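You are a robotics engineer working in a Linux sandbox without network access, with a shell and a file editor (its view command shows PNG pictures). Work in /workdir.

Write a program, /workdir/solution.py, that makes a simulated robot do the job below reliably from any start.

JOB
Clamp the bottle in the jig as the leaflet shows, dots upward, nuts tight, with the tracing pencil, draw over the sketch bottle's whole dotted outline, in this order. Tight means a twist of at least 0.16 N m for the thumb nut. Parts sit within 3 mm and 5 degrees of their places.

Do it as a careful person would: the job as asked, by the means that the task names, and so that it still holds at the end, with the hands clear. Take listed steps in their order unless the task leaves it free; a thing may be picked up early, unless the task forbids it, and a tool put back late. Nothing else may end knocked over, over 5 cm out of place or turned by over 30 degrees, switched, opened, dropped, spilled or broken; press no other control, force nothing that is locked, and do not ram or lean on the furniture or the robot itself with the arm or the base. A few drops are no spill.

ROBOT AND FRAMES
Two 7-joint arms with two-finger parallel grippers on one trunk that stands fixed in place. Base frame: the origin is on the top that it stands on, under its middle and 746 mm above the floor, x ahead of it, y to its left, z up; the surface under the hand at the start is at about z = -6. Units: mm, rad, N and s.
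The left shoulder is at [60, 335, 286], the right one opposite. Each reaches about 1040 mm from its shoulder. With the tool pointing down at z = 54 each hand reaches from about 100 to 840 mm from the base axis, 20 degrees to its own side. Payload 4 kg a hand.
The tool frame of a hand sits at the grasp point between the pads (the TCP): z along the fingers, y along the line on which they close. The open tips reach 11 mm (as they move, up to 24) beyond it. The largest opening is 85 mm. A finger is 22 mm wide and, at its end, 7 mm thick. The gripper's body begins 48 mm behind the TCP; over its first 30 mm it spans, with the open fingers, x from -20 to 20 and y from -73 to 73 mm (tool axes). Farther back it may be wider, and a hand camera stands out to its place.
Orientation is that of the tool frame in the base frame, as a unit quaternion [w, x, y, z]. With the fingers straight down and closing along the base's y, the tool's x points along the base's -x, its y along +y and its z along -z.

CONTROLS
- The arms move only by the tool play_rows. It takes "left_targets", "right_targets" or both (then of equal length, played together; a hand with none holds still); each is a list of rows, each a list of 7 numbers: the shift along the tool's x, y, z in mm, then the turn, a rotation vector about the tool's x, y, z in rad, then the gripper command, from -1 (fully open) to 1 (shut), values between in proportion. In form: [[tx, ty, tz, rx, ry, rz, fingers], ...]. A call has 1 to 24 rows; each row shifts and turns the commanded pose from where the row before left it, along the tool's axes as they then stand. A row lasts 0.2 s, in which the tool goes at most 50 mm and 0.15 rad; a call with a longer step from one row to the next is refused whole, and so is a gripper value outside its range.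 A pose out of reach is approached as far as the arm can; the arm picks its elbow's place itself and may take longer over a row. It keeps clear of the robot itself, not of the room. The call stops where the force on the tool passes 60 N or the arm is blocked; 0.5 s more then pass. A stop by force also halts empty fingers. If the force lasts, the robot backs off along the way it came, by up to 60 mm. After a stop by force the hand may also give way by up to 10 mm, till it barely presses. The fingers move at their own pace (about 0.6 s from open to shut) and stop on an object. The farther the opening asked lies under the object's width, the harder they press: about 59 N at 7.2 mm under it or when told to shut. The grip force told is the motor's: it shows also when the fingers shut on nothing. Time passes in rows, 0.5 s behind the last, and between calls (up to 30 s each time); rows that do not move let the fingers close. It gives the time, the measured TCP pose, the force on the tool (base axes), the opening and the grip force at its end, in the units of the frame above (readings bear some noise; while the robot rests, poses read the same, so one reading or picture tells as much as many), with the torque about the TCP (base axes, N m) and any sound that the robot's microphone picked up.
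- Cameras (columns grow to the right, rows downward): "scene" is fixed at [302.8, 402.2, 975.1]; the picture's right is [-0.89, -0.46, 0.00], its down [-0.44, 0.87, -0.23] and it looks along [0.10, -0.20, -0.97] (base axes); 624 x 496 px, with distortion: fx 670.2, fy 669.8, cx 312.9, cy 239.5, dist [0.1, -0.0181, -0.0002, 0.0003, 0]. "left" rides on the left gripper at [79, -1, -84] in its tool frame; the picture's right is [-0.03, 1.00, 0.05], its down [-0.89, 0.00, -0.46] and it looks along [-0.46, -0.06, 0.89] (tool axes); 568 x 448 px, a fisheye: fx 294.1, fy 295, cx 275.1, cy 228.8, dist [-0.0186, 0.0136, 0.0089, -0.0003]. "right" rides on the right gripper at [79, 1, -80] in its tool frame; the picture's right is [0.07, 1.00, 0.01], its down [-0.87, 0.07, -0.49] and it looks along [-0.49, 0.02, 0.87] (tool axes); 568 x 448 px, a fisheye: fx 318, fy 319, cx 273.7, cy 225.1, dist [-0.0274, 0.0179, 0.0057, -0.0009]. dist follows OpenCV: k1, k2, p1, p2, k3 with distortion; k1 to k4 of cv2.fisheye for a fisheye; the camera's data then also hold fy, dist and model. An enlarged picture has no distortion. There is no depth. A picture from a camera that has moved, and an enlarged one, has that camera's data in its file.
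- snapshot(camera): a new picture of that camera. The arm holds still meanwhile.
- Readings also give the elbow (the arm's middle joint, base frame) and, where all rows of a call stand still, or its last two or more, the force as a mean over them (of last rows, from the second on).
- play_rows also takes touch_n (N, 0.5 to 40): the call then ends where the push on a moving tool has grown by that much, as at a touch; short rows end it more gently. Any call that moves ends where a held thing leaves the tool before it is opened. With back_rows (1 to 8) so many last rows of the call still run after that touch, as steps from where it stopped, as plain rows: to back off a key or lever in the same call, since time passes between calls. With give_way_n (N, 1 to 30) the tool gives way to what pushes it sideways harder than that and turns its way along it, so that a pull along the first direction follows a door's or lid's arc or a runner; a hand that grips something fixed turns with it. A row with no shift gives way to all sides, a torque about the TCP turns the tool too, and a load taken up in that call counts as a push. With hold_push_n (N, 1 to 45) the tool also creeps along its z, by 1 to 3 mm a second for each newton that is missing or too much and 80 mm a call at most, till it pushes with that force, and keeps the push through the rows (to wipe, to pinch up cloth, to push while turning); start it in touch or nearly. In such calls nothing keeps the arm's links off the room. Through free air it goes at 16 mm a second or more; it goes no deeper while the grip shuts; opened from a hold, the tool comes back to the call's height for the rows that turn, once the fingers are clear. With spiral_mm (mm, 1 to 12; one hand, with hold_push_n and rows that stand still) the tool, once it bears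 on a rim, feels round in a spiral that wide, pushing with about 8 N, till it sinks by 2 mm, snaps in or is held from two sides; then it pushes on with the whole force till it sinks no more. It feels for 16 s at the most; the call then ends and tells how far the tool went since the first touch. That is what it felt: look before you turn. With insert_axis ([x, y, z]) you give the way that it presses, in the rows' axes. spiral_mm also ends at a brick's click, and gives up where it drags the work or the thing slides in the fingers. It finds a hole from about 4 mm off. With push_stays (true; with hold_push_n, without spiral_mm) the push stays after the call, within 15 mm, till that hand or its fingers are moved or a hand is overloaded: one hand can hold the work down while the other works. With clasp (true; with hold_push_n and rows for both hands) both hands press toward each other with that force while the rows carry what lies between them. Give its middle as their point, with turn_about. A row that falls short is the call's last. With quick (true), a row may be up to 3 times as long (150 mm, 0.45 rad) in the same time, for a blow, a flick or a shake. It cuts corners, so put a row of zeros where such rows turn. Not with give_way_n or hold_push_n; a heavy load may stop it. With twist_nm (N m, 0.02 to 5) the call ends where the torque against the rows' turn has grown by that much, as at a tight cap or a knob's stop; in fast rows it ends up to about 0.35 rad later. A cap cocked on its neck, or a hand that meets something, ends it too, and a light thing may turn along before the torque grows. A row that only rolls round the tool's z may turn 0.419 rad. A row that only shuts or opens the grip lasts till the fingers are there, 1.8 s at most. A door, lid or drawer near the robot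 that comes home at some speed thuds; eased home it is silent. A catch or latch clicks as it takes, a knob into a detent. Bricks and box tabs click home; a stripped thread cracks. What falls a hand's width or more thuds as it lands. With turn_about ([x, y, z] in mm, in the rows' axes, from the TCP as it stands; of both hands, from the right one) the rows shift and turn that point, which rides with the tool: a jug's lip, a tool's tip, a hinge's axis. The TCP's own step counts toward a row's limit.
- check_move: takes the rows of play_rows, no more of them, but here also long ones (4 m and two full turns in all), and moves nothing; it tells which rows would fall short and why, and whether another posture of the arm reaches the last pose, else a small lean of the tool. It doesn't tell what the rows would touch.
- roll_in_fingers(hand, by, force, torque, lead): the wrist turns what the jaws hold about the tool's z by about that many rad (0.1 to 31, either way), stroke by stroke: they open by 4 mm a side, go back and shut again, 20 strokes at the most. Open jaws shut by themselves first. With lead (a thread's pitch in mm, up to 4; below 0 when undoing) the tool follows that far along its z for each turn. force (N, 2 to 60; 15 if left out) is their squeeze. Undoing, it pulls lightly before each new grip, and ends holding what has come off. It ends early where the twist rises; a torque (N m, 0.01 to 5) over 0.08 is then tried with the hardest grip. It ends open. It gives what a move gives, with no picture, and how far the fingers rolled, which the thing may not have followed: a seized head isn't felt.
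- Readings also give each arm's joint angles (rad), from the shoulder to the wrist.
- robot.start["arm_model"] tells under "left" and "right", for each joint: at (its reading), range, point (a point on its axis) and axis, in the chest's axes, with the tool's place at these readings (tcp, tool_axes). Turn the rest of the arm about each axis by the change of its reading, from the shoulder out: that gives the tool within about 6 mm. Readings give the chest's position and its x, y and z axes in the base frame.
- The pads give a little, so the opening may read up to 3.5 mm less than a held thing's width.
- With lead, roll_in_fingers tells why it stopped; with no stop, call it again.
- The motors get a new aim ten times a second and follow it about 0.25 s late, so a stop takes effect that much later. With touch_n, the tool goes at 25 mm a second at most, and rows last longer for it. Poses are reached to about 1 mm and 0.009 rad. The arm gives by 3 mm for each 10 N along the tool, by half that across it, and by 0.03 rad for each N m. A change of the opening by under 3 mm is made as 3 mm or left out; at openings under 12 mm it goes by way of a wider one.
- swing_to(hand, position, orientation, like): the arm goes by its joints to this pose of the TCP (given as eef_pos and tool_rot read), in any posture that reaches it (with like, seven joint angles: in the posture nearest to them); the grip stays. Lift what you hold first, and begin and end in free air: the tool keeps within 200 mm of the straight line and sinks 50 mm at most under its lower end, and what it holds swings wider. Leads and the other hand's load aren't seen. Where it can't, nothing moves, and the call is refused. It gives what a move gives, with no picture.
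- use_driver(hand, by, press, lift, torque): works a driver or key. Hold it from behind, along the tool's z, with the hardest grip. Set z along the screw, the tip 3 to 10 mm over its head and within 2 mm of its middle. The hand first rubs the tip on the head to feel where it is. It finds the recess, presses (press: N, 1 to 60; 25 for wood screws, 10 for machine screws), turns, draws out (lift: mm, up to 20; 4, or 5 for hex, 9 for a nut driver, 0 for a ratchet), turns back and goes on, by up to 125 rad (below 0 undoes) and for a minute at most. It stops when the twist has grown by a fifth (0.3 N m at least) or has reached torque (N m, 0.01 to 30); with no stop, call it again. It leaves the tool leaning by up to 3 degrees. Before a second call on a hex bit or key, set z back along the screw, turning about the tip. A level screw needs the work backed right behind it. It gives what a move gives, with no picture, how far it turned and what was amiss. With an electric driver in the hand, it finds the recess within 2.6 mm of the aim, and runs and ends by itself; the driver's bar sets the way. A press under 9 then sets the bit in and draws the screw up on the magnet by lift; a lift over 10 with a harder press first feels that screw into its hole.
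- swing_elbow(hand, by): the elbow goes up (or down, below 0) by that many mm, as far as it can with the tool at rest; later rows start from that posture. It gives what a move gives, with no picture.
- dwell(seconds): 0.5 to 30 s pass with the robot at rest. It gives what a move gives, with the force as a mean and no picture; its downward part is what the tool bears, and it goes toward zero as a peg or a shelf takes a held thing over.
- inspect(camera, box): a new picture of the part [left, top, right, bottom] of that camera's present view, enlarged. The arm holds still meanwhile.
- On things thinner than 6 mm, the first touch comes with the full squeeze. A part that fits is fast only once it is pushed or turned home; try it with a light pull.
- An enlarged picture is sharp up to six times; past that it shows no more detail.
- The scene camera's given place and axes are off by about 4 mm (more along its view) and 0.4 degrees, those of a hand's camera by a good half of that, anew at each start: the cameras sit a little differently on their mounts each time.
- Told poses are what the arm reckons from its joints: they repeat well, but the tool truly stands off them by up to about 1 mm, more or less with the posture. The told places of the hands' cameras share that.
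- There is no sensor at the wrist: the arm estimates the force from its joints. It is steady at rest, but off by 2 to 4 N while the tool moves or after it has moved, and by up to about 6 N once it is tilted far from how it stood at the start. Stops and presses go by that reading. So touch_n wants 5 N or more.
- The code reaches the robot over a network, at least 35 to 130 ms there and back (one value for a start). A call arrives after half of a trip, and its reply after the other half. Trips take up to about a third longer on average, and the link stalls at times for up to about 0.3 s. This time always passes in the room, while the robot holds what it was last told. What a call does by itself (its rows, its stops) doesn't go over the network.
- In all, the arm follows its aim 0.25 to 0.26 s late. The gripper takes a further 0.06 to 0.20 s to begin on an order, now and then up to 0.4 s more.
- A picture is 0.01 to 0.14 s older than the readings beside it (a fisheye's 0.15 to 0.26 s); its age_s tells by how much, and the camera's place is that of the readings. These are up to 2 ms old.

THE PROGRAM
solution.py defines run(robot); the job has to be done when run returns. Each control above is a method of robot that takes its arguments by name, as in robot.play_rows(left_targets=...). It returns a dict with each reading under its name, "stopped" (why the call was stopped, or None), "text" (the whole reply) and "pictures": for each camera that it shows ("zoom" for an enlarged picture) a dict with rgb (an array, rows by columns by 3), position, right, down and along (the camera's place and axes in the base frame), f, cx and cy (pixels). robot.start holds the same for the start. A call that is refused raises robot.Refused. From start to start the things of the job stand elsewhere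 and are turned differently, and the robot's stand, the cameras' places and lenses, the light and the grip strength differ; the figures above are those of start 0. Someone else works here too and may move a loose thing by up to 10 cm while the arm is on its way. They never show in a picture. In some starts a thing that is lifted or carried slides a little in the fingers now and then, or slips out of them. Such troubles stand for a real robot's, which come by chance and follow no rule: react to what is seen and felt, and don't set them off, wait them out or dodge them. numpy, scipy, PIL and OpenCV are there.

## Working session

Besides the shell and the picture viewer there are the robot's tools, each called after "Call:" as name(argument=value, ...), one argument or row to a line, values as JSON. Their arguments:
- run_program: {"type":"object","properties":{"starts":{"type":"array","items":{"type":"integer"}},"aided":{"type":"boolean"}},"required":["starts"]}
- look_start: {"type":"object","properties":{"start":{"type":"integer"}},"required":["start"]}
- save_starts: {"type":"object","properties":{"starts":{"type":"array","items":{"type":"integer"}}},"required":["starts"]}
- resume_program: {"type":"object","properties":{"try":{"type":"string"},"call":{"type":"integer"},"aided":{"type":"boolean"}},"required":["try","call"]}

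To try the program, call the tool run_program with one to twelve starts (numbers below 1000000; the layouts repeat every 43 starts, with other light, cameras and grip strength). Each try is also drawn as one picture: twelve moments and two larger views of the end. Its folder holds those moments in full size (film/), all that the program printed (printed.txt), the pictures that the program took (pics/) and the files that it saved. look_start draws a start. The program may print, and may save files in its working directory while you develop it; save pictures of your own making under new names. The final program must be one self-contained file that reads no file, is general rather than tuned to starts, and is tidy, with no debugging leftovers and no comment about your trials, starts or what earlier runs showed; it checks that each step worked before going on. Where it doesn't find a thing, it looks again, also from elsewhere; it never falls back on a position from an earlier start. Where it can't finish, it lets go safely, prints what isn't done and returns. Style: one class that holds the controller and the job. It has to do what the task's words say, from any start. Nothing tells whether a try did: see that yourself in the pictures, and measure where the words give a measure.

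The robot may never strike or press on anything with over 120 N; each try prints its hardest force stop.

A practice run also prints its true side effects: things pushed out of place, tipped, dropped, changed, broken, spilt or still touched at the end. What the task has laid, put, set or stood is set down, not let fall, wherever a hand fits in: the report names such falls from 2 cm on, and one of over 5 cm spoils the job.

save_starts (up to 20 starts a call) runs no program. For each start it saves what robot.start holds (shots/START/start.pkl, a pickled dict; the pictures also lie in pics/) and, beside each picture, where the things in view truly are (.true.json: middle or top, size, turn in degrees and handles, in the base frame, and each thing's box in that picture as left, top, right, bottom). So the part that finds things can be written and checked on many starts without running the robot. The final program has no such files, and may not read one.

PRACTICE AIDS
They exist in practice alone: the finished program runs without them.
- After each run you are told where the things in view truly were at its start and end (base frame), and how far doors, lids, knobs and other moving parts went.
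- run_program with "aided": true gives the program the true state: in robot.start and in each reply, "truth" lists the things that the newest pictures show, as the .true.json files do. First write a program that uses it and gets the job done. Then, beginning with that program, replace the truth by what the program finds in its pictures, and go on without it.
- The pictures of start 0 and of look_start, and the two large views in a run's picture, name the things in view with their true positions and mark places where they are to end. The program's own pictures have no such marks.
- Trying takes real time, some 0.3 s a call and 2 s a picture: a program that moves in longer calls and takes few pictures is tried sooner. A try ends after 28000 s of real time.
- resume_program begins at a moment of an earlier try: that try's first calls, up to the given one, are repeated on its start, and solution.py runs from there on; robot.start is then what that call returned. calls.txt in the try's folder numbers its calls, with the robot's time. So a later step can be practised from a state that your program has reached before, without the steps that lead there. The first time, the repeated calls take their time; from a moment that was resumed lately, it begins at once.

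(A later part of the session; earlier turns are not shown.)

```bash
cd /workdir && wc -l src/* dev/*.py | tail -70
```

```text
   142 src/a_geometry.py
   308 src/b_shapes.py
   140 src/c_fit.py
   128 src/d0_spot.py
    98 src/d1_dots.py
   189 src/e_arm.py
   138 src/f_robot.py
   294 src/g_plan.py
   114 src/h_look.py
   108 src/h_search.py
   266 src/i_job.py
   228 src/j_draw.py
    39 src/k_steps.py
    71 dev/base0.py
     7 dev/ed.py
    44 dev/exp_head.py
    71 dev/kin.py
    34 dev/lay.py
    12 dev/mont.py
     9 dev/moved.py
    26 dev/offplan.py
    24 dev/parfit.py
    16 dev/rel.py
    17 dev/roll.py
    27 dev/show.py
    27 dev/spy.py
     3 dev/t.py
    19 dev/t_cal.py
     8 dev/t_hold.py
    17 dev/t_leaf.py
    38 dev/t_spot.py
     9 dev/timing.py
    15 dev/top.py
    12 dev/track.py
    44 dev/vz.py
    24 dev/x_draw.py
    10 dev/x_fine.py
    11 dev/x_job.py
    18 dev/x_lock.py
    31 dev/x_lock2.py
    29 dev/x_multi.py
    19 dev/x_nut.py
    11 dev/x_room.py
    18 dev/x_settle.py
    31 dev/x_survey.py
  2944 total
```

```bash
cd /workdir && cat src/a_geometry.py src/b_shapes.py
```

```text
"""Builds the sketching jig, clamps the bottle in it and traces the bottle's dotted outline.

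Lengths are in mm and angles in rad. A pose is a 4 x 4 matrix in the base frame.
"""
import itertools
from contextlib import contextmanager, suppress
from functools import lru_cache, partial

import cv2
import numpy as np
from scipy import ndimage
from scipy.optimize import least_squares
from scipy.sparse.csgraph import connected_components
from scipy.spatial import ConvexHull, cKDTree
from scipy.spatial.distance import cdist
from scipy.spatial.transform import Rotation

HANDS = ("left", "right")
X, Y, Z = np.eye(3)


def other(hand):
    return HANDS[hand == "left"]


# ---------------------------------------------------------------- poses and cameras

def shift(x=0.0, y=0.0, z=0.0):
    pose = np.eye(4)
    pose[:3, 3] = x, y, z
    return pose


def turn(vector):
    pose = np.eye(4)
    pose[:3, :3] = Rotation.from_rotvec(vector).as_matrix()
    return pose


def flat_pose(x, y, z, yaw):
    return shift(x, y, z) @ turn(yaw * Z)


def pointing_down(x, y, z, yaw):
    """A tool pose with the fingers down and the camera's side toward yaw."""
    return flat_pose(x, y, z, yaw) @ turn(np.pi * X)


def wrapped(angle):
    return (angle + np.pi) % (2 * np.pi) - np.pi


def inverse(pose):
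    return np.linalg.inv(pose)


def carried(pose, points):
    return np.asarray(points, float) @ pose[:3, :3].T + pose[:3, 3]


def yaw_of(pose):
    return np.arctan2(pose[1, 0], pose[0, 0])


def level(pose):
    """The frame at a pose's place that has its yaw and no tilt."""
    return flat_pose(*pose[:3, 3], yaw_of(pose))


def grid(*lines):
    return np.array(list(itertools.product(*lines)), float)


def rotation_vector(pose):
    return Rotation.from_matrix(pose[:3, :3]).as_rotvec()


def gap(a, b):
    """Distance and angle between two poses."""
    return norm(a[:3, 3] - b[:3, 3]), norm(rotation_vector(inverse(a) @ b))


def norm(v):
    return np.linalg.norm(v, axis=-1)


def unit(v):
    return v / (norm(v)[..., None] + 1e-12)


def nudged(pose, frame, twist):
    """The pose after a shift and a turn given in the axes, and about the origin, of frame."""
    return frame @ shift(*twist[:3]) @ turn(twist[3:]) @ inverse(frame) @ pose


def told_camera_pose(picture):
    pose = shift(*picture["position"])
    axes = np.column_stack([picture["right"], picture["down"], picture["along"]])
    pose[:3, :3] = Rotation.from_matrix(axes).as_matrix()
    return pose


def project(view, points):
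    """Pixels of base-frame points in a view (a picture that carries its camera's pose)."""
    p = (points - view["pose"][:3, 3]) @ view["pose"][:3, :3]
    k = view.get("dist")
    if view.get("model") == "fisheye":
        r = norm(p[..., :2]) + 1e-9
        t = np.minimum(np.arctan2(r, p[..., 2]), 1.6)
        t2 = t * t
        xy = p[..., :2] * (t * (1 + t2 * (k[0] + t2 * (k[1] + t2 * (k[2] + t2 * k[3])))) / r)[..., None]
    else:
        xy = np.clip(p[..., :2] / np.maximum(p[..., 2:], 1e-3), -20, 20)
        if k is not None:
            r2 = np.minimum((xy * xy).sum(-1, keepdims=True), 1.5)
            xy = xy * (1 + r2 * (k[0] + r2 * (k[1] + r2 * k[4])))
    return xy * [view["f"], view.get("fy", view["f"])] + [view["cx"], view["cy"]]


def in_picture(view, pixels, margin=2):
    height, width = view["rgb"].shape[:2]
    return ((pixels > margin) & (pixels < [width - 1 - margin, height - 1 - margin])).all(-1)


def sight_lines(view, pixels):
    """Unit rays through pixels of an undistorted view."""
    xy = (np.asarray(pixels, float) - [view["cx"], view["cy"]]) / view["f"]
    return unit(np.concatenate([xy, np.ones_like(xy[..., :1])], -1)) @ view["pose"][:3, :3].T


def sample(image, pixels):
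    pixels = pixels.astype(np.float32)
    return cv2.remap(image, pixels[..., 0], pixels[..., 1], cv2.INTER_LINEAR, borderMode=cv2.BORDER_REPLICATE)


def tones(view, blur):
    """The smoothed logarithm of a view's colours, in which contrast doesn't depend on the light."""
    blur = round(float(2 ** (round(2 * np.log2(max(blur, 0.7))) / 2)), 2)
    store = view.setdefault("tones", {})
    if blur not in store:
        store[blur] = np.log(cv2.GaussianBlur(view["rgb"].astype(np.float32), (0, 0), blur) + 30)
    return store[blur]


# ---------------------------------------------------------------- shapes of the kit and of the hand
# A shape has sampled edges, round surfaces whose silhouette depends on the eye, and convex solids.
# Its frame lies under its middle, with x along its length.

JIG, BELLY_CHOCK, NECK_CHOCK, BAR = "jig base", "belly chock", "neck chock", "clamp bar"
BOTTLE, REST, PENCIL, PENCIL_BLOCK = "sketch bottle", "bottle rest", "tracing pencil", "pencil block"
NUTS, LEAFLET = ("first thumb nut", "second thumb nut"), "leaflet"
NUT_SIDES = dict(zip(NUTS, (1, -1)))
KIT = (JIG, BOTTLE, PENCIL, BAR, NECK_CHOCK, BELLY_CHOCK, *NUTS)
ROUND = (*NUTS, PENCIL, PENCIL_BLOCK)
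HOLDERS = {BOTTLE: REST, PENCIL: PENCIL_BLOCK}
# The ranges of log(red / green), log(green / blue) and log(brightness / the table's brightness).
TINTS = {
    JIG: [(-0.2, 0.25), (-0.2, 0.3), (-1.4, -0.05)],
    BOTTLE: [(-0.15, 0.27), (-0.15, 0.3), (-0.05, 1.2)],
    PENCIL: [(-3.0, -0.25), (-0.5, 0.6), (-1.4, 0.5)],
    BAR: [(0.6, 2.5), (-0.7, 1.2), (-0.45, 1.0)],
    NECK_CHOCK: [(0.15, 0.72), (0.0, 0.8), (-1.5, -0.15)],
    BELLY_CHOCK: [(0.08, 0.52), (0.17, 0.8), (-0.45, 0.8)],
    PENCIL_BLOCK: [(-0.1, 0.65), (0.1, 1.2), (-0.7, 0.8)],
    **dict.fromkeys(NUTS, [(0.0, 0.62), (0.45, 3.0), (-0.7, 0.9)]),
}

HOLE_OFFSET = 37.0
PLATE_END, PLATE_SIDE, PLATE_TOP, PEG_TOP, STUD_TOP = 115.0, 60.0, 20.0, 42.2, 100.2
PEG_X, STUD_X, STOP_X = 44.0, -65.0, 83.5
NUT_HEIGHT, BLOCK_HEIGHT, PENCIL_IN_BLOCK, BOTTLE_IN_REST = 14.0, 46.0, 12.0, 38.5
BOTTLE_IN_JIG, BAR_IN_JIG, NUT_IN_JIG, THREAD_TOP = 60.5, 60.5, 84.3, 90.5
LEAD, TIGHT = 1.0, 0.16
TUCKED, HANDY = (170.0, 450.0), (380.0, 0.0)
# The bottle's frame lies on its axis, with x toward its bottom and z toward the dots.
BOTTLE_NECK = [(-82.7, 0), (-82.7, 14.1), (-80.7, 14.8), (-76, 14.4), (-50, 14.9)]
BOTTLE_BODY = [(-50, 14.9), (-47, 17.7), (-42.5, 19.1), (-5, 23.9), (10, 26.2), (20, 26.2), (32, 25.9), (58, 25.9),
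               (68, 26.2), (74, 25.9), (78.5, 24.5), (81.5, 19), (82, 14), (82, 0)]
# Spots in the jig's frame on which a hand may press, and the farthest points that the pencil's tip goes to.
BOTTLE_SPOTS = [(72, 0, 86.5), (-28, 0, 81.5)]
PLATE_SPOTS = [(x, y, PLATE_TOP) for x in (92, -18, -96) for y in (-45, 45)]
DRAWING_BOUNDS = [(0, 0, 85), (60, 0, 85), (42, -22, 76), (42, 22, 76), (20, 0, 115)]
PAD_LENGTH, PAD_WIDTH, PAD_THICKNESS = 37.5, 22.0, 7.0
HAND_CORNERS = [(x, side * y, z) for x, y, z in ((102, 17, -76), (20, 70, -66), (-20, 70, -66)) for side in (-1, 1)]


def hull(points):
    return np.unique(ConvexHull(np.asarray(points, float)).equations.round(5), axis=0)


def segment(a, b, spacing=1.5):
    a, b = np.asarray(a, float), np.asarray(b, float)
    count = int(np.clip(norm(b - a) / spacing, 2, 60))
    inset = min(1.5 / norm(b - a), 0.3)
    points = a + np.outer(np.linspace(inset, 1 - inset, count), b - a)
    return np.hstack([points, np.tile(unit(b - a), (count, 1))])


def circle(centre, radius, count):
    angles = np.linspace(0, 2 * np.pi, count, endpoint=False)
    out = np.outer(np.cos(angles), X) + np.outer(np.sin(angles), Y)
    return np.hstack([centre + radius * out, np.cross(Z, out)])


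def prism(profile, near, far, pieces=None, spacing=1.5):
    """A polygon in x and z, drawn out along y; pieces are its convex parts."""
    edges = []
    for (x0, z0), (x1, z1) in zip(profile, profile[1:] + profile[:1]):
        edges += [segment((x0, y, z0), (x1, y, z1), spacing) for y in (near, far)]
        edges.append(segment((x0, near, z0), (x0, far, z0), spacing))
    solids = [hull([(x, y, z) for x, z in piece for y in (near, far)]) for piece in pieces or [profile]]
    return dict(edges=edges, solids=solids)


def block(x0, x1, y0, y1, z0, z1, spacing=1.5):
    return prism([(x0, z0), (x1, z0), (x1, z1), (x0, z1)], y0, y1, spacing=spacing)


def lathe(frame, profile, spacing=1.5):
    """A round body along the z of frame; profile lists heights and radii, from bottom to top."""
    heights, radii = np.transpose(profile)
    at = np.arange(heights[0] + spacing / 2, heights[-1], spacing)
    slope = (np.interp(at + 0.1, heights, radii) - np.interp(at - 0.1, heights, radii)) / 0.2
    creases = []
    for below, (height, radius), above in zip(profile, profile[1:], profile[2:]):
        ring = circle(height * Z, radius, max(12, int(2 * np.pi * radius / spacing)))
        out = np.cross(ring[:, 3:], Z)
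        normals = [(height - below[0]) * out - (radius - below[1]) * Z, (above[0] - height) * out - (above[1] - radius) * Z]
        creases.append(np.stack([carried(frame, ring[:, :3]), *[v @ frame[:3, :3].T for v in (ring[:, 3:], *normals)]], 1))
    skin = np.vstack([circle(h * Z, r, 12)[:, :3] for h, r in profile])
    return dict(rounds=[(frame, at, np.interp(at, heights, radii), slope)], creases=creases,
                solids=[hull(carried(frame, skin))], skin=[carried(frame, skin)])


def rims(*circles):
    return dict(edges=[circle(*c) for c in circles])


def assemble(*pieces, radius=50.0, vague=0.25):
    """One shape of several pieces; vague is how closely, in mm, real edges follow it."""
    def joined(key):
        return [item for piece in pieces for item in piece.get(key, [])]

    edges = np.vstack([np.zeros((0, 6)), *joined("edges")])
    return dict(edges=edges, creases=np.vstack([np.zeros((0, 4, 3)), *joined("creases")]), rounds=joined("rounds"),
                solids=joined("solids"), skin=np.vstack([edges[::3, :3], *joined("skin")]), radius=radius, vague=vague)


def notched_block(width, height, mouth, depth, bore, notch_up):
    """A chock or the clamp bar: a block with a V notch and a hole at each end."""
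    floor, level = mouth - depth, height - depth
    half = [(46, 0), (46, height), (mouth, height), (floor, level)]
    profile = half + [(-x, z) for x, z in reversed(half)]
    pieces = [[(-46, 0), (46, 0), (46, level), (-46, level)], half + [(floor, 0)],
              [(-x, z) for x, z in half + [(floor, 0)]]]
    if not notch_up:
        profile, *pieces = [[(x, height - z) for x, z in p] for p in (profile, *pieces)]
    holes = rims(*[((x, 0, z), bore / 2, 30) for x in (-HOLE_OFFSET, HOLE_OFFSET) for z in (0, height)])
    pinches = [(axis, size, (x, 0, height / 2)) for axis, size in ((Y, width), (Z, height)) for x in (-35, 35)]
    return dict(assemble(prism(profile, -width / 2, width / 2, pieces), holes), pinches=pinches)


def pin_pair(x, top, radius):
    """The pegs or the studs, as pieces."""
    profile = [(PLATE_TOP, radius), (top - 2, radius), (top, 0.68 * radius), (top, 0)]
    return [lathe(shift(x, y), profile, (top - PLATE_TOP) / 30) for y in (-HOLE_OFFSET, HOLE_OFFSET)] + [
        rims(*[((x, y, z), r, 20) for y in (-HOLE_OFFSET, HOLE_OFFSET) for z, r in profile[::2]])]


def jig_shape():
    return assemble(block(-PLATE_END, PLATE_END, -PLATE_SIDE, PLATE_SIDE, 4, PLATE_TOP - 0.8, 4),
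                    block(STOP_X, 95.5, -20, 20, PLATE_TOP, 55.7),
                    *pin_pair(PEG_X, PEG_TOP, 4), *pin_pair(STUD_X, STUD_TOP, 3), radius=130.0)


def tip_reach(opening):
    """How far the finger tips reach beyond the TCP."""
    return np.sqrt(57.15 ** 2 - (opening / 2 - 5.2) ** 2) - 32.7


def tip_corners(opening):
    side = opening / 2 + PAD_THICKNESS
    return grid((-PAD_WIDTH / 2, PAD_WIDTH / 2), (-side, side), [tip_reach(opening)])


@lru_cache(maxsize=None)
def hand_solids(opening):
    """Convex parts of the hand in the tool frame: pads, fingers, links and palm, then what lies behind the lens."""
    tip, pad = tip_reach(opening), opening / 2

    def part(x0, x1, section):
        return hull([(x, y, z) for x in (x0, x1) for y, z in section])

    def pair(half, section):
        return [part(-half, half, [(side * y, z) for y, z in section]) for side in (-1, 1)]

    def box(y0, y1, z0, z1):
        return list(itertools.product((y0, y1), (z0, z1)))

    return (pair(PAD_WIDTH / 2, box(pad, pad + PAD_THICKNESS, tip - PAD_LENGTH, tip))
            + pair(8, box(pad + PAD_THICKNESS, pad + 14.5, tip - 42, tip - 6))
            + pair(20, [(pad + 1, tip - 40), (pad + 8, tip - 37.5), (pad + 30, tip - 45), (pad + 34, tip - 53),
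                        (70, tip - 92), (68, tip - 106), (35, -100), (6, -82)])
            + [part(-20, 20, [(-22, -48), (22, -48), (-43, -80), (43, -80)]),
               part(-38, 38, box(-43, 43, -160, -78)), part(-62, 0, box(-21, 21, -128, -86)),
               part(40, 102, box(-17, 17, -125, -76)), part(0, 82, box(-46, 46, -180, -136)),
               part(-44, 44, box(-44, 44, -350, -160))])


@lru_cache(maxsize=None)
def pressing_poses():
    """Tool poses, with costs, in which the lowest part of the shut fingers' tips lies at the origin."""
    poses = []
    for lean, toward, spin in itertools.product((0, 0.4, 0.75, 1.05), np.arange(12) * np.pi / 6, np.arange(4) * np.pi / 2):
        tool = turn(toward * Z) @ turn(lean * Y) @ pointing_down(0, 0, 0, spin)
        corners = carried(tool, tip_corners(0))
        if lean or not spin:
            poses.append((12 * lean ** 2, shift(*-corners[corners[:, 2] < corners[:, 2].min() + 1].mean(0)) @ tool))
    return poses


def pads_shape(front=10.0, tip=9.0, length=35.0, inner=44.8, outer=49.95):
    """The light strips on the open pads that the hand's camera looks at."""
    edges = []
    for y0, y1 in ((inner, outer), (-inner, -outer)):
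        edges += [segment((front, y, tip - length), (front, y, tip - 6), 1.0) for y in (y0, y1)]
        edges += [segment((front, y0, z), (front, y1, z), 0.4) for z in (tip - length, tip)]
    return assemble(dict(edges=edges), vague=0.15)


def pencil_shape(low=34.5, high=73.0, end=110.5, sleeve=8.4, body=3.8, cone=16.0):
    """Its frame lies at its tip, with z along it."""
    return assemble(lathe(np.eye(4), [(0, 0), (0, 0.5), (cone, body), (low, body)], 1.0),
                    lathe(np.eye(4), [(low, body), (low, sleeve), (high, sleeve), (high, body)], 1.0),
                    lathe(np.eye(4), [(high, body), (end, body), (113, 0)], 1.0), radius=60.0, vague=0.4)


def pencil_block_shape():
    """The hole in the block, and the room that the block takes however it is turned."""
    room = [circle(z * Z, radius, 40)[:, :3] for z, radius in ((0, 35), (BLOCK_HEIGHT, 35), (BLOCK_HEIGHT, 20))]
    core = hull(np.vstack(room[:2]) * [0.7, 0.7, 1])
    return assemble(rims((BLOCK_HEIGHT * Z, 4.9, 60)), dict(skin=room, solids=[core]), radius=35.0)


def rest_shape():
    """The bottle's rest, in the frame of the bottle that lies in it."""
    return assemble(block(-84, 66, -36, 36, -BOTTLE_IN_REST, -33), block(-76, -58, -36, 36, -33, -5),
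                    block(36, 60, -36, 36, -33, -12))


def leaflet_shape():
    """The most room that the leaflet and its prop take; the frame lies at the middle of its foot, y pointing back."""
    slices = [segment((x, 0, 0), (x, 145, 290), 5) for x in np.linspace(-232, 232, 20)]
    slices += [segment((x, 145, 290), (x, 215, 0), 5) for x in (-232, 0, 232)]
    return assemble(dict(edges=[*slices, segment((-232, 145, 290), (232, 145, 290), 5)]))


def gripped(shape, width, tips, spins=2, offsets=(0,), rolls=(0,)):
    """A shape with the ways to take it: its width between the pads, and the height of the finger tips on it.

    A grip is a cost, which is least for a plain one, a tool pose in the shape's frame and a width.
    """
    grips = []
    for lean, roll, along, spin in itertools.product((0, 0.15, -0.15, 0.3, -0.3, 0.45, -0.45), rolls, offsets, range(spins)):
        pose = (turn(roll * X) @ flat_pose(along, 0, tips + 0.4 * PAD_WIDTH * abs(lean), 2 * np.pi * spin / spins)
                @ turn(lean * Y) @ pointing_down(0, 0, tip_reach(width), 0))
        grips.append((40 * np.hypot(lean, roll) + 0.25 * abs(along - offsets[0]), pose, width))
    return dict(shape, width=width, grips=sorted(grips, key=lambda grip: grip[0]))


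def nut_shape():
    return assemble(lathe(np.eye(4), [(4, 11.8), (NUT_HEIGHT, 11.8)]), lathe(np.eye(4), [(0, 7), (4, 7)]),
                    rims((NUT_HEIGHT * Z, 11.6, 70), (4 * Z, 11.7, 50), (NUT_HEIGHT * Z, 3.8, 40), (0 * Z, 6.9, 40), (0 * Z, 3.8, 30)),
                    radius=12.0)


def pinched_round(shape, height):
    return dict(shape, pinches=[(axis, shape["width"], height * Z) for axis in circle(0 * Z, 1, 12)[:6, :3]])


SHAPES = {
    JIG: jig_shape(),
    BELLY_CHOCK: gripped(notched_block(24, 30, 26.8, 21.7, 8.7, True), 24, 4, offsets=(0, -16, 16)),
    NECK_CHOCK: gripped(notched_block(22, 40, 21.5, 18, 6.8, True), 22, 13, offsets=(0, -16, 16)),
    BAR: gripped(notched_block(22, 24, 21.5, 17, 7.0, False), 22, 15, offsets=(0, -16, 16)),
    BOTTLE: gripped(assemble(*[lathe(turn(np.pi / 2 * Y), part) for part in (BOTTLE_NECK, BOTTLE_BODY)],
                             radius=85.0, vague=0.4), 52, -15, offsets=(12, 0), rolls=(0, -0.2, 0.2, -0.4, 0.4)),
    PENCIL: pinched_round(gripped(pencil_shape(), 17, 47, spins=16), 58),
    **dict.fromkeys(NUTS, pinched_round(gripped(nut_shape(), 24, 3.5, spins=16), 9)),
    PENCIL_BLOCK: pencil_block_shape(),
    REST: rest_shape(),
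    LEAFLET: leaflet_shape(),
}


def middle_of(shape):
    return (shape["skin"].min(0) + shape["skin"].max(0)) / 2


def depth_in(shape, points):
    """How deep points in a shape's frame lie in its solids."""
    return np.max([-(points @ faces[:, :3].T + faces[:, 3]).max(1) for faces in shape["solids"]], 0)


@lru_cache(maxsize=None)
def core(name):
    """Points well inside a thing."""
    skin = SHAPES[name]["skin"]
    points = np.random.default_rng(0).uniform(skin.min(0), skin.max(0), (600, 3))
    return points[depth_in(SHAPES[name], points) > 2.5][:40]


def resting(name, rotation):
    """The pose in which a thing, turned by a rotation vector, rests on the origin."""
    pose = turn(rotation) @ shift(*-middle_of(SHAPES[name]))
    return shift(z=-carried(pose, SHAPES[name]["skin"])[:, 2].min()) @ pose


def stances(name, upset):
    """Poses of a thing over the origin, each with how many turns about the upright look alike.

    Upset 0 is how the thing is laid out, 1 how it may lie flat after a fall, and 2 how it may lean on something.
    """
    is_round = name in ROUND
    alike = 99 if is_round else 1 if name in (JIG, BOTTLE) else 2
    if upset == 0 or name in (JIG, PENCIL_BLOCK):
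        return [(shift(z={BOTTLE: BOTTLE_IN_REST, PENCIL: PENCIL_IN_BLOCK}.get(name, 0)), alike)]
    if upset == 1:
        turns = [(0 * X, alike), (np.pi / 2 * Y, 1), (np.pi * X, alike), (np.pi / 2 * X, 1)]
        turns, heights = {BOTTLE: turns[:1], PENCIL: turns[1:2]}.get(name, turns[:3] if is_round else turns), (0, PLATE_TOP)
    else:
        pitches = np.arange(1, 12) * np.pi / 12 if is_round else np.arange(-3 if name == BOTTLE else 0, 5) * 0.25
        rolls = [0] if is_round or name == BOTTLE else np.arange(16) * np.pi / 8
        turns, heights = [(rotation_vector(turn(a * Y) @ turn(b * X)), 1) for a in pitches for b in rolls], (0, PLATE_TOP, 45)
    return [(shift(z=height) @ resting(name, rotation), count) for rotation, count in turns for height in heights]


def turning_grips(name, pose):
    """Grips on a thing at any pose, leaning so far that the hand can turn it onto another face."""
    floor, grips = carried(pose, SHAPES[name]["skin"])[:, 2].min() + 2.5, []
    for (axis, width, point), side in itertools.product(SHAPES[name].get("pinches", []), (-1, 1)):
        closing, over = side * pose[:3, :3] @ axis, shift(*carried(pose, point))
        if abs(closing[2]) < (0.2 if name == PENCIL else 0.75):
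            down = unit(closing * closing[2] - Z)
            over[:3, :3] = np.column_stack([np.cross(closing, down), closing, down])
            for lean in (0, 0.3, -0.3, 0.6, -0.6, 0.8, -0.8, 0.97, -0.97):
                tool = over @ turn(lean * Y) @ shift(z=9 - tip_reach(width))
                lift = max(0, floor - carried(tool, tip_corners(width))[:, 2].min())
                grips.append((8 + 10 * abs(closing[2]) + 6 * abs(abs(lean) - 0.8), inverse(pose) @ shift(z=lift) @ tool, width))
    return grips
```

```bash
cd /workdir && cat src/e_arm.py src/f_robot.py
```

```text
# ---------------------------------------------------------------- the arms' reach and clearance

def arm_description(start, hand):
    """Lengths, limits and senses of an arm, from the model that the robot gives."""
    model = start["arm_model"][hand]
    chest = shift(*start["chest position"])
    chest[:3, :3] = np.transpose(start["chest axes"])
    points = carried(chest, model["point"])
    tool = shift(*start[hand + "_eef_pos"])
    tool[:3, :3] = Rotation.from_quat(np.roll(start[hand + "_tool_rot"], -1)).as_matrix()
    arm = dict(shoulder=np.append(points[0, :2], points[1, 2]), upper=norm(points[3] - points[1]),
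               fore=norm(points[5] - points[3]), hand=norm(tool[:3, 3] - points[5]),
               limits=np.array(model["range"])[:, 1], roll_zero=0.0,
               roll_sense=np.sign(chest[:3, :3] @ model["axis"][6] @ tool[:3, 2]),
               mount=inverse(tool) @ told_camera_pose(start["pictures"][hand]))
    hinge = tool[:3, :3].T @ np.cross(points[5] - points[3], tool[:3, 2])
    arm["roll_zero"] = model["at"][6] + arm["roll_sense"] * np.arctan2(hinge[1], hinge[0])
    return arm


def posture(arm, tool):
    """How the arm stands, elbow up, at a tool pose: its elbow, wrist, last joint and reach to spare in mm."""
    wrist = tool[:3, 3] - arm["hand"] * tool[:3, 2]
    line = wrist - arm["shoulder"]
    upper, fore, span = arm["upper"], arm["fore"], norm(line)
    folded = np.sqrt(upper ** 2 + fore ** 2 + 2 * upper * fore * np.cos(arm["limits"][3]))
    foot = np.clip((upper ** 2 - fore ** 2 + span ** 2) / (2 * span), -upper, upper)
    upward = unit(Z - line * line[2] / span ** 2)
    elbow = arm["shoulder"] + foot * line / span + np.sqrt(upper ** 2 - foot ** 2) * upward
    forearm = unit(wrist - elbow)
    hinge = tool[:3, :3].T @ np.cross(forearm, tool[:3, 2])
    if hinge @ tool[:3, :3].T @ np.cross(upward, line) < 0:
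        hinge = -hinge
    bend = np.arccos(np.clip(forearm @ tool[:3, 2], -1, 1))
    return dict(shoulder=arm["shoulder"], elbow=elbow, wrist=wrist,
                roll=wrapped(arm["roll_zero"] - arm["roll_sense"] * np.arctan2(hinge[1], hinge[0])),
                spare=min(span - folded, upper + fore - span, 300 * (arm["limits"][5] - bend)))


def beads(a, b, radius, spacing=25.0):
    """Spheres (x, y, z, radius) in a row from a to b."""
    centres = np.linspace(a, b, int(norm(np.subtract(b, a)) / spacing) + 2)
    return np.column_stack([centres, np.full(len(centres), radius)])


def trunk_spheres(arms):
    """The robot's own stand: its foot, bracket and mast, and the shoulders on their columns."""
    foot = [beads(p, p + 60 * Z, 15) for p in circle(0 * Z, 42, 16)[:, :3]]
    columns = [beads(arm["shoulder"] * [1, 1, 0], arm["shoulder"], 52) for arm in arms]
    return np.vstack([*foot, *columns, *[(*arm["shoulder"], 78) for arm in arms],
                      beads((30, 0, 100), (-100, 0, 100), 25), beads((30, 0, 125), (-210, 0, 800), 22)])


HAND_SPHERES = np.vstack([beads((0, -42, -55), (0, 42, -55), 34, 35), beads((0, -10, -8), (0, 10, -8), 21, 35),
                          beads((45, 0, -155), (72, 0, -102), 46, 35)])


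def arm_spheres(arm, tool, elbow):
    """Spheres that hold an arm and its hand."""
    joints = np.array([arm["shoulder"], elbow, *carried(tool, [(0, 0, -arm["hand"]), (0, 0, -90)])])
    links = joints[:-1] + np.arange(0, 1, 0.1)[:, None, None] * np.diff(joints, axis=0)
    return np.block([[links.reshape(-1, 3), np.tile([[60], [56], [54]], (10, 1))],
                     [carried(tool, HAND_SPHERES[:, :3]), HAND_SPHERES[:, 3:]]])


def finger_spheres(tool, opening):
    """Spheres that hold what a hand's camera sees of its own hand."""
    spheres = np.vstack([beads((0, side * (opening / 2 + 5), tip_reach(opening) - 10), (0, side * (opening / 2 + 14), -45), 14, 8)
                         for side in (-1, 1)] + [beads((0, -58, -64), (0, 58, -64), 24, 10)])
    return np.column_stack([carried(tool, spheres[:, :3]), spheres[:, 3]])


def swept(arm, tools):
    """Spheres that hold the arm at all of the tool poses."""
    return np.vstack([arm_spheres(arm, tool, posture(arm, tool)["elbow"]) for tool in tools])


def spheres_gap(some, others):
    return (cdist(some[:, :3], others[:, :3]) - some[:, 3:] - others[:, 3]).min()


def solid_clearance(solids, pose, spheres):
    """The least distance in mm between convex solids and spheres."""
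    if not len(spheres):
        return np.inf
    faces = np.vstack(solids)
    outside = carried(inverse(pose), spheres[:, :3]) @ faces[:, :3].T + faces[:, 3]
    firsts = np.cumsum([0] + [len(solid) for solid in solids[:-1]])
    return (np.maximum.reduceat(outside, firsts, axis=1).min(1) - spheres[:, 3]).min()


def clearance(arm, tool, opening, spheres):
    """The least distance in mm from the hand and the forearm to the spheres, up to 80."""
    stand = posture(arm, tool)
    centres, radii = spheres[:, :3], spheres[:, 3]

    def from_link(a, b):
        share = ((centres - a) @ (b - a) / norm(b - a) ** 2).clip(0, 1)
        return norm(centres - a - np.outer(share, b - a)) - radii

    near = spheres[from_link(stand["wrist"], tool[:3, 3]) < 180]
    links = [from_link(stand["elbow"], end).min() for end in (stand["wrist"], 0.6 * arm["shoulder"] + 0.4 * stand["elbow"])]
    return min(80.0, min(links) - 48, solid_clearance(hand_solids(round(opening)), tool, near))


def spin_and_lean(tool):
    """A tool's turn split into its yaw and the rotation vector that leans it from straight down."""
    axis = np.cross(-Z, tool[:3, 2])
    lean = unit(axis) * np.arctan2(norm(axis), -tool[2, 2])
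    return yaw_of(turn(-lean) @ tool), lean


def sweep(arm, start, goal, roll):
    """Poses, a row apart, that swing the wrist round the shoulder and keep the last joint (now at roll) in range."""
    def coordinates(tool):
        x, y, z = posture(arm, tool)["wrist"] - arm["shoulder"]
        spin, lean = spin_and_lean(tool)
        return np.array([np.arctan2(y, x), np.hypot(x, y), z, spin, *lean])

    def pose_at(c):
        wrist = arm["shoulder"] + [c[1] * np.cos(c[0]), c[1] * np.sin(c[0]), c[2]]
        return shift(*wrist) @ turn(c[4:]) @ pointing_down(0, 0, -arm["hand"], c[3])

    first = coordinates(start)
    change = coordinates(goal) - first
    needed = change[0] - arm["roll_sense"] * (posture(arm, goal)["roll"] - roll)
    change[3] = needed + wrapped(change[3] - needed)
    coarse = [pose_at(first + change * t) for t in np.linspace(0, 1, 9)]
    count = int(8 * (np.array([gap(a, b) for a, b in zip(coarse, coarse[1:])]) / [42, 0.135]).max()) + 1
    return [pose_at(first + change * t) for t in np.arange(1, count + 1) / count]


def within_reach(arm, tool, spare=15.0):
    """The tool pose, drawn in toward the shoulder if it lies too far out."""
    line = posture(arm, tool)["wrist"] - arm["shoulder"]
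    radius = np.sqrt(max((arm["upper"] + arm["fore"] - spare) ** 2 - line[2] ** 2, 0))
    return shift(*unit(line[:2]) * min(0, radius - norm(line[:2]))) @ tool


def at_radius(arm, tool, radius):
    """The tool pose with its wrist at that distance from the shoulder's axis."""
    line = (posture(arm, tool)["wrist"] - arm["shoulder"])[:2]
    return shift(*unit(line) * (radius - norm(line))) @ tool


def at_height(pose, z):
    return shift(z=z - pose[2, 3]) @ pose


def drawn_back(tool):
    return shift(z=20) @ tool @ shift(z=-70)


def straight(start, goal, step, turn_step=0.14):
    """Poses, one row apart, on the straight way from start to goal."""
    distance, angle = gap(start, goal)
    count = int(max(distance / step, angle / turn_step)) + 1
    change = inverse(start) @ goal
    return [start @ shift(*(change[:3, 3] * t)) @ turn(rotation_vector(change) * t) for t in np.arange(1, count + 1) / count]


def ways(arm, start, goal, roll, low):
    """Ways up to a height of low or more, round the shoulder and down to a goal: the plain ones, then roundabout ones."""
    def raised(pose, height):
        return within_reach(arm, at_height(pose, max(height, pose[2, 3])))

    def upright(pose):
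        return shift(*posture(arm, pose)["wrist"]) @ pointing_down(0, 0, -arm["hand"], spin_and_lean(pose)[0])

    def through(stops):
        rolls = [roll] + [posture(arm, pose)["roll"] for pose in stops[1:]]
        across = [pose for a, b, at in zip(stops, stops[1:], rolls) for pose in sweep(arm, a, b, at)]
        return straight(start, stops[0], 45) + across + straight(stops[-1], goal, 40)

    for height in (low, low + 70, low + 165):
        yield through([raised(start, height), raised(goal, height)])
    for radius, height in ((480, low), (330, low + 70), (260, low + 165), TUCKED):
        first, last = raised(start, low + 70), raised(goal, low + 70)
        yield through([first, *[at_radius(arm, raised(upright(pose), height), radius) for pose in (first, last)], last])
    chance = np.random.default_rng(0)
    while True:
        first, last = [raised(pose, low + chance.uniform(-100, 200)) for pose in (start, goal)]
        detours = []
        for pose in (first, last):
            pose = nudged(raised(pose, low + chance.uniform(0, 200)), shift(*arm["shoulder"]), [0] * 5 + [chance.normal(0, 0.3)])
            detours.append(within_reach(arm, at_radius(arm, pose @ turn(chance.normal(0, 0.6) * Z), chance.uniform(230, 600))))
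        yield through([first, *[pose for pose in detours if chance.random() < 0.6], last])


class Trouble(Exception):
    """A step didn't work."""


class SketchingJob:
    """The controller of both arms, and the job that it does with them."""

    def __init__(self, robot):
        self.robot = robot
        self.reading = robot.start
        self.arms = {hand: arm_description(robot.start, hand) for hand in HANDS}
        self.mounts = {hand: self.arms[hand]["mount"] for hand in HANDS}
        self.grips = dict.fromkeys(HANDS, -1.0)
        self.aims = {hand: self.tool(hand) for hand in HANDS}
        self.trunk = trunk_spheres(self.arms.values())
        self.table = -6.0
        self.poses = {}
        self.held = {}
        self.fitted = []
        self.lost = {}
        self.calibration = dict.fromkeys(HANDS, 0.0)
        self.busy = self.last_goal = None
        self.spoilt = []

    # ------------------------------------------------------------ readings and moves

    def tool(self, hand):
        pose = shift(*self.reading[hand + "_eef_pos"])
        pose[:3, :3] = Rotation.from_quat(np.roll(self.reading[hand + "_tool_rot"], -1)).as_matrix()
        return pose

    def opening(self, hand):
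        return self.reading[hand + "_opening"]

    def force(self, hand):
        return np.array(self.reading[hand + "_wrist_force"])

    def rest(self, seconds=0.5):
        self.reading = self.robot.dwell(seconds=seconds)

    def rows(self, hand, poses):
        """Rows that lead from the hand's aim through the poses, in the tenths of a mm that the robot takes, and their end."""
        rows, end = [], self.aims[hand]
        for pose in poses:
            step = inverse(end) @ pose
            rows.append([*step[:3, 3].round(1).tolist(), *rotation_vector(step).round(4).tolist(), self.grips[hand]])
            end = end @ shift(*rows[-1][:3]) @ turn(rows[-1][3:6])
        return rows, end

    def play(self, hand, rows, **options):
        self.reading = self.robot.play_rows(**{hand + "_targets": rows}, **options)
        return self.reading["stopped"]

    def follow(self, hand, poses, pressing=False, **options):
        """Plays poses that lie one row apart; gives the reason for a stop, or None.

        Rows count from the arm's last aim, which isn't told. It is reckoned here, and drawn toward the measured
        pose unless the tool is pressing on something.
        """
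        for first in range(0, len(poses), 24):
            rows, end = self.rows(hand, poses[first:first + 24])
            stopped = self.play(hand, rows, **options)
            distance, angle = gap(self.tool(hand), end)
            if stopped or distance > 12 or angle > 0.08:
                self.aims[hand] = self.tool(hand)
                return stopped or "the arm fell short"
            self.aims[hand] = shift(*(0 if pressing else 0.35) * (self.tool(hand) - end)[:3, 3]) @ end
        return None

    def move(self, hand, goal, step=30.0, turn_step=0.14, **options):
        return self.follow(hand, straight(self.aims[hand], goal, step, turn_step), **options)

    def holder(self, name):
        return next((hand for hand in self.held if self.held[hand][0] == name), None)

    def joints(self, hand):
        return self.reading[hand + "_joint angles"]

    def set_fingers(self, hand, opening):
        self.grips[hand] = float(np.clip(1 - 2 * opening / 85, -1, 1))
        self.play(hand, [[0.0] * 6 + [self.grips[hand]]])

    # ------------------------------------------------------------ pictures

    def view(self, camera, picture):
        """A picture with its camera's pose and the parts of the hand that screen it."""
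        view = dict(picture, camera=camera, pose=told_camera_pose(picture), screens=[])
        if camera in HANDS:
            view["tool"] = view["pose"] @ inverse(self.arms[camera]["mount"])
            view["pose"] = view["tool"] @ self.mounts[camera]
            view["screens"] = [(hand_solids(round(self.opening(camera)))[:7], view["tool"])]
        return view

    def lens(self, camera):
        """The camera's whole field as it stands now, without a new picture."""
        view = self.view(camera, self.robot.start["pictures"][camera])
        if camera in HANDS:
            view["pose"] = self.tool(camera) @ self.mounts[camera]
        return view

    def snapshot(self, camera):
        """A new view of the camera's whole field, with the part of it that the robot leaves clear."""
        view = self.view(camera, self.robot.snapshot(camera=camera)["pictures"][camera])
        arms = [finger_spheres(self.tool(hand), self.opening(hand)) if hand == camera else self.other_arm(other(hand))
                for hand in HANDS]
        return dict(view, clear=clear_pixels(view, np.vstack([self.trunk, *arms])), tones={})

    def enlarge(self, camera, points, margin=8.0):
        """An enlarged view of the points with margin mm around them, or None if they are out of sight."""
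        lens, points = self.lens(camera), np.atleast_2d(points)
        pixels = project(lens, points)
        pad = max(margin * lens["f"] / norm(points - lens["pose"][:3, 3]).mean(), 10)
        low = np.maximum(pixels.min(0) - pad, 0)
        high = np.minimum(pixels.max(0) + pad, lens["rgb"].shape[1::-1])
        if (high - low).min() < 16:
            return None
        return self.view(camera, self.robot.inspect(camera=camera, box=[int(b) for b in (*low, *high)])["pictures"]["zoom"])

    def calibrate(self, hand):
        """Finds how the hand's camera really sits, from where it sees the open pads, unless that is well known."""
        if self.calibration[hand] > 0.85 or self.opening(hand) < 84:
            return
        pads = pads_shape()
        halves = [pads["skin"][side * pads["skin"][:, 1] > 0] for side in (-1, 1)]
        views = [dict(self.enlarge(hand, carried(self.tool(hand), half), 11), screens=[]) for half in halves]
        tool = views[0]["tool"]
        frame = tool @ shift(10, 0, -8) @ turn(np.pi / 2 * Y)
        fits = []
        for along in (-12, -6, 0, 6, 12):
            seen = search_pose(pads, tool @ shift(z=along), views, frame, [4, 8, 9, 0, 0, 0])
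            seen = search_pose(pads, seen, views, frame, [2, 2, 2, 0, 0, 0])
            fits.append(refine_pose(pads, seen, views, frame, [5, 5, 5, 0.005, 0.001, 0.005], reaches=(1.2, 0.8, 0.6)))
        seen, support = max(fits, key=lambda fit: fit[1])
        self.note("calibrate", hand, support)
        if support > self.calibration[hand]:
            self.calibration[hand], self.mounts[hand] = support, inverse(seen) @ tool @ self.mounts[hand]
```

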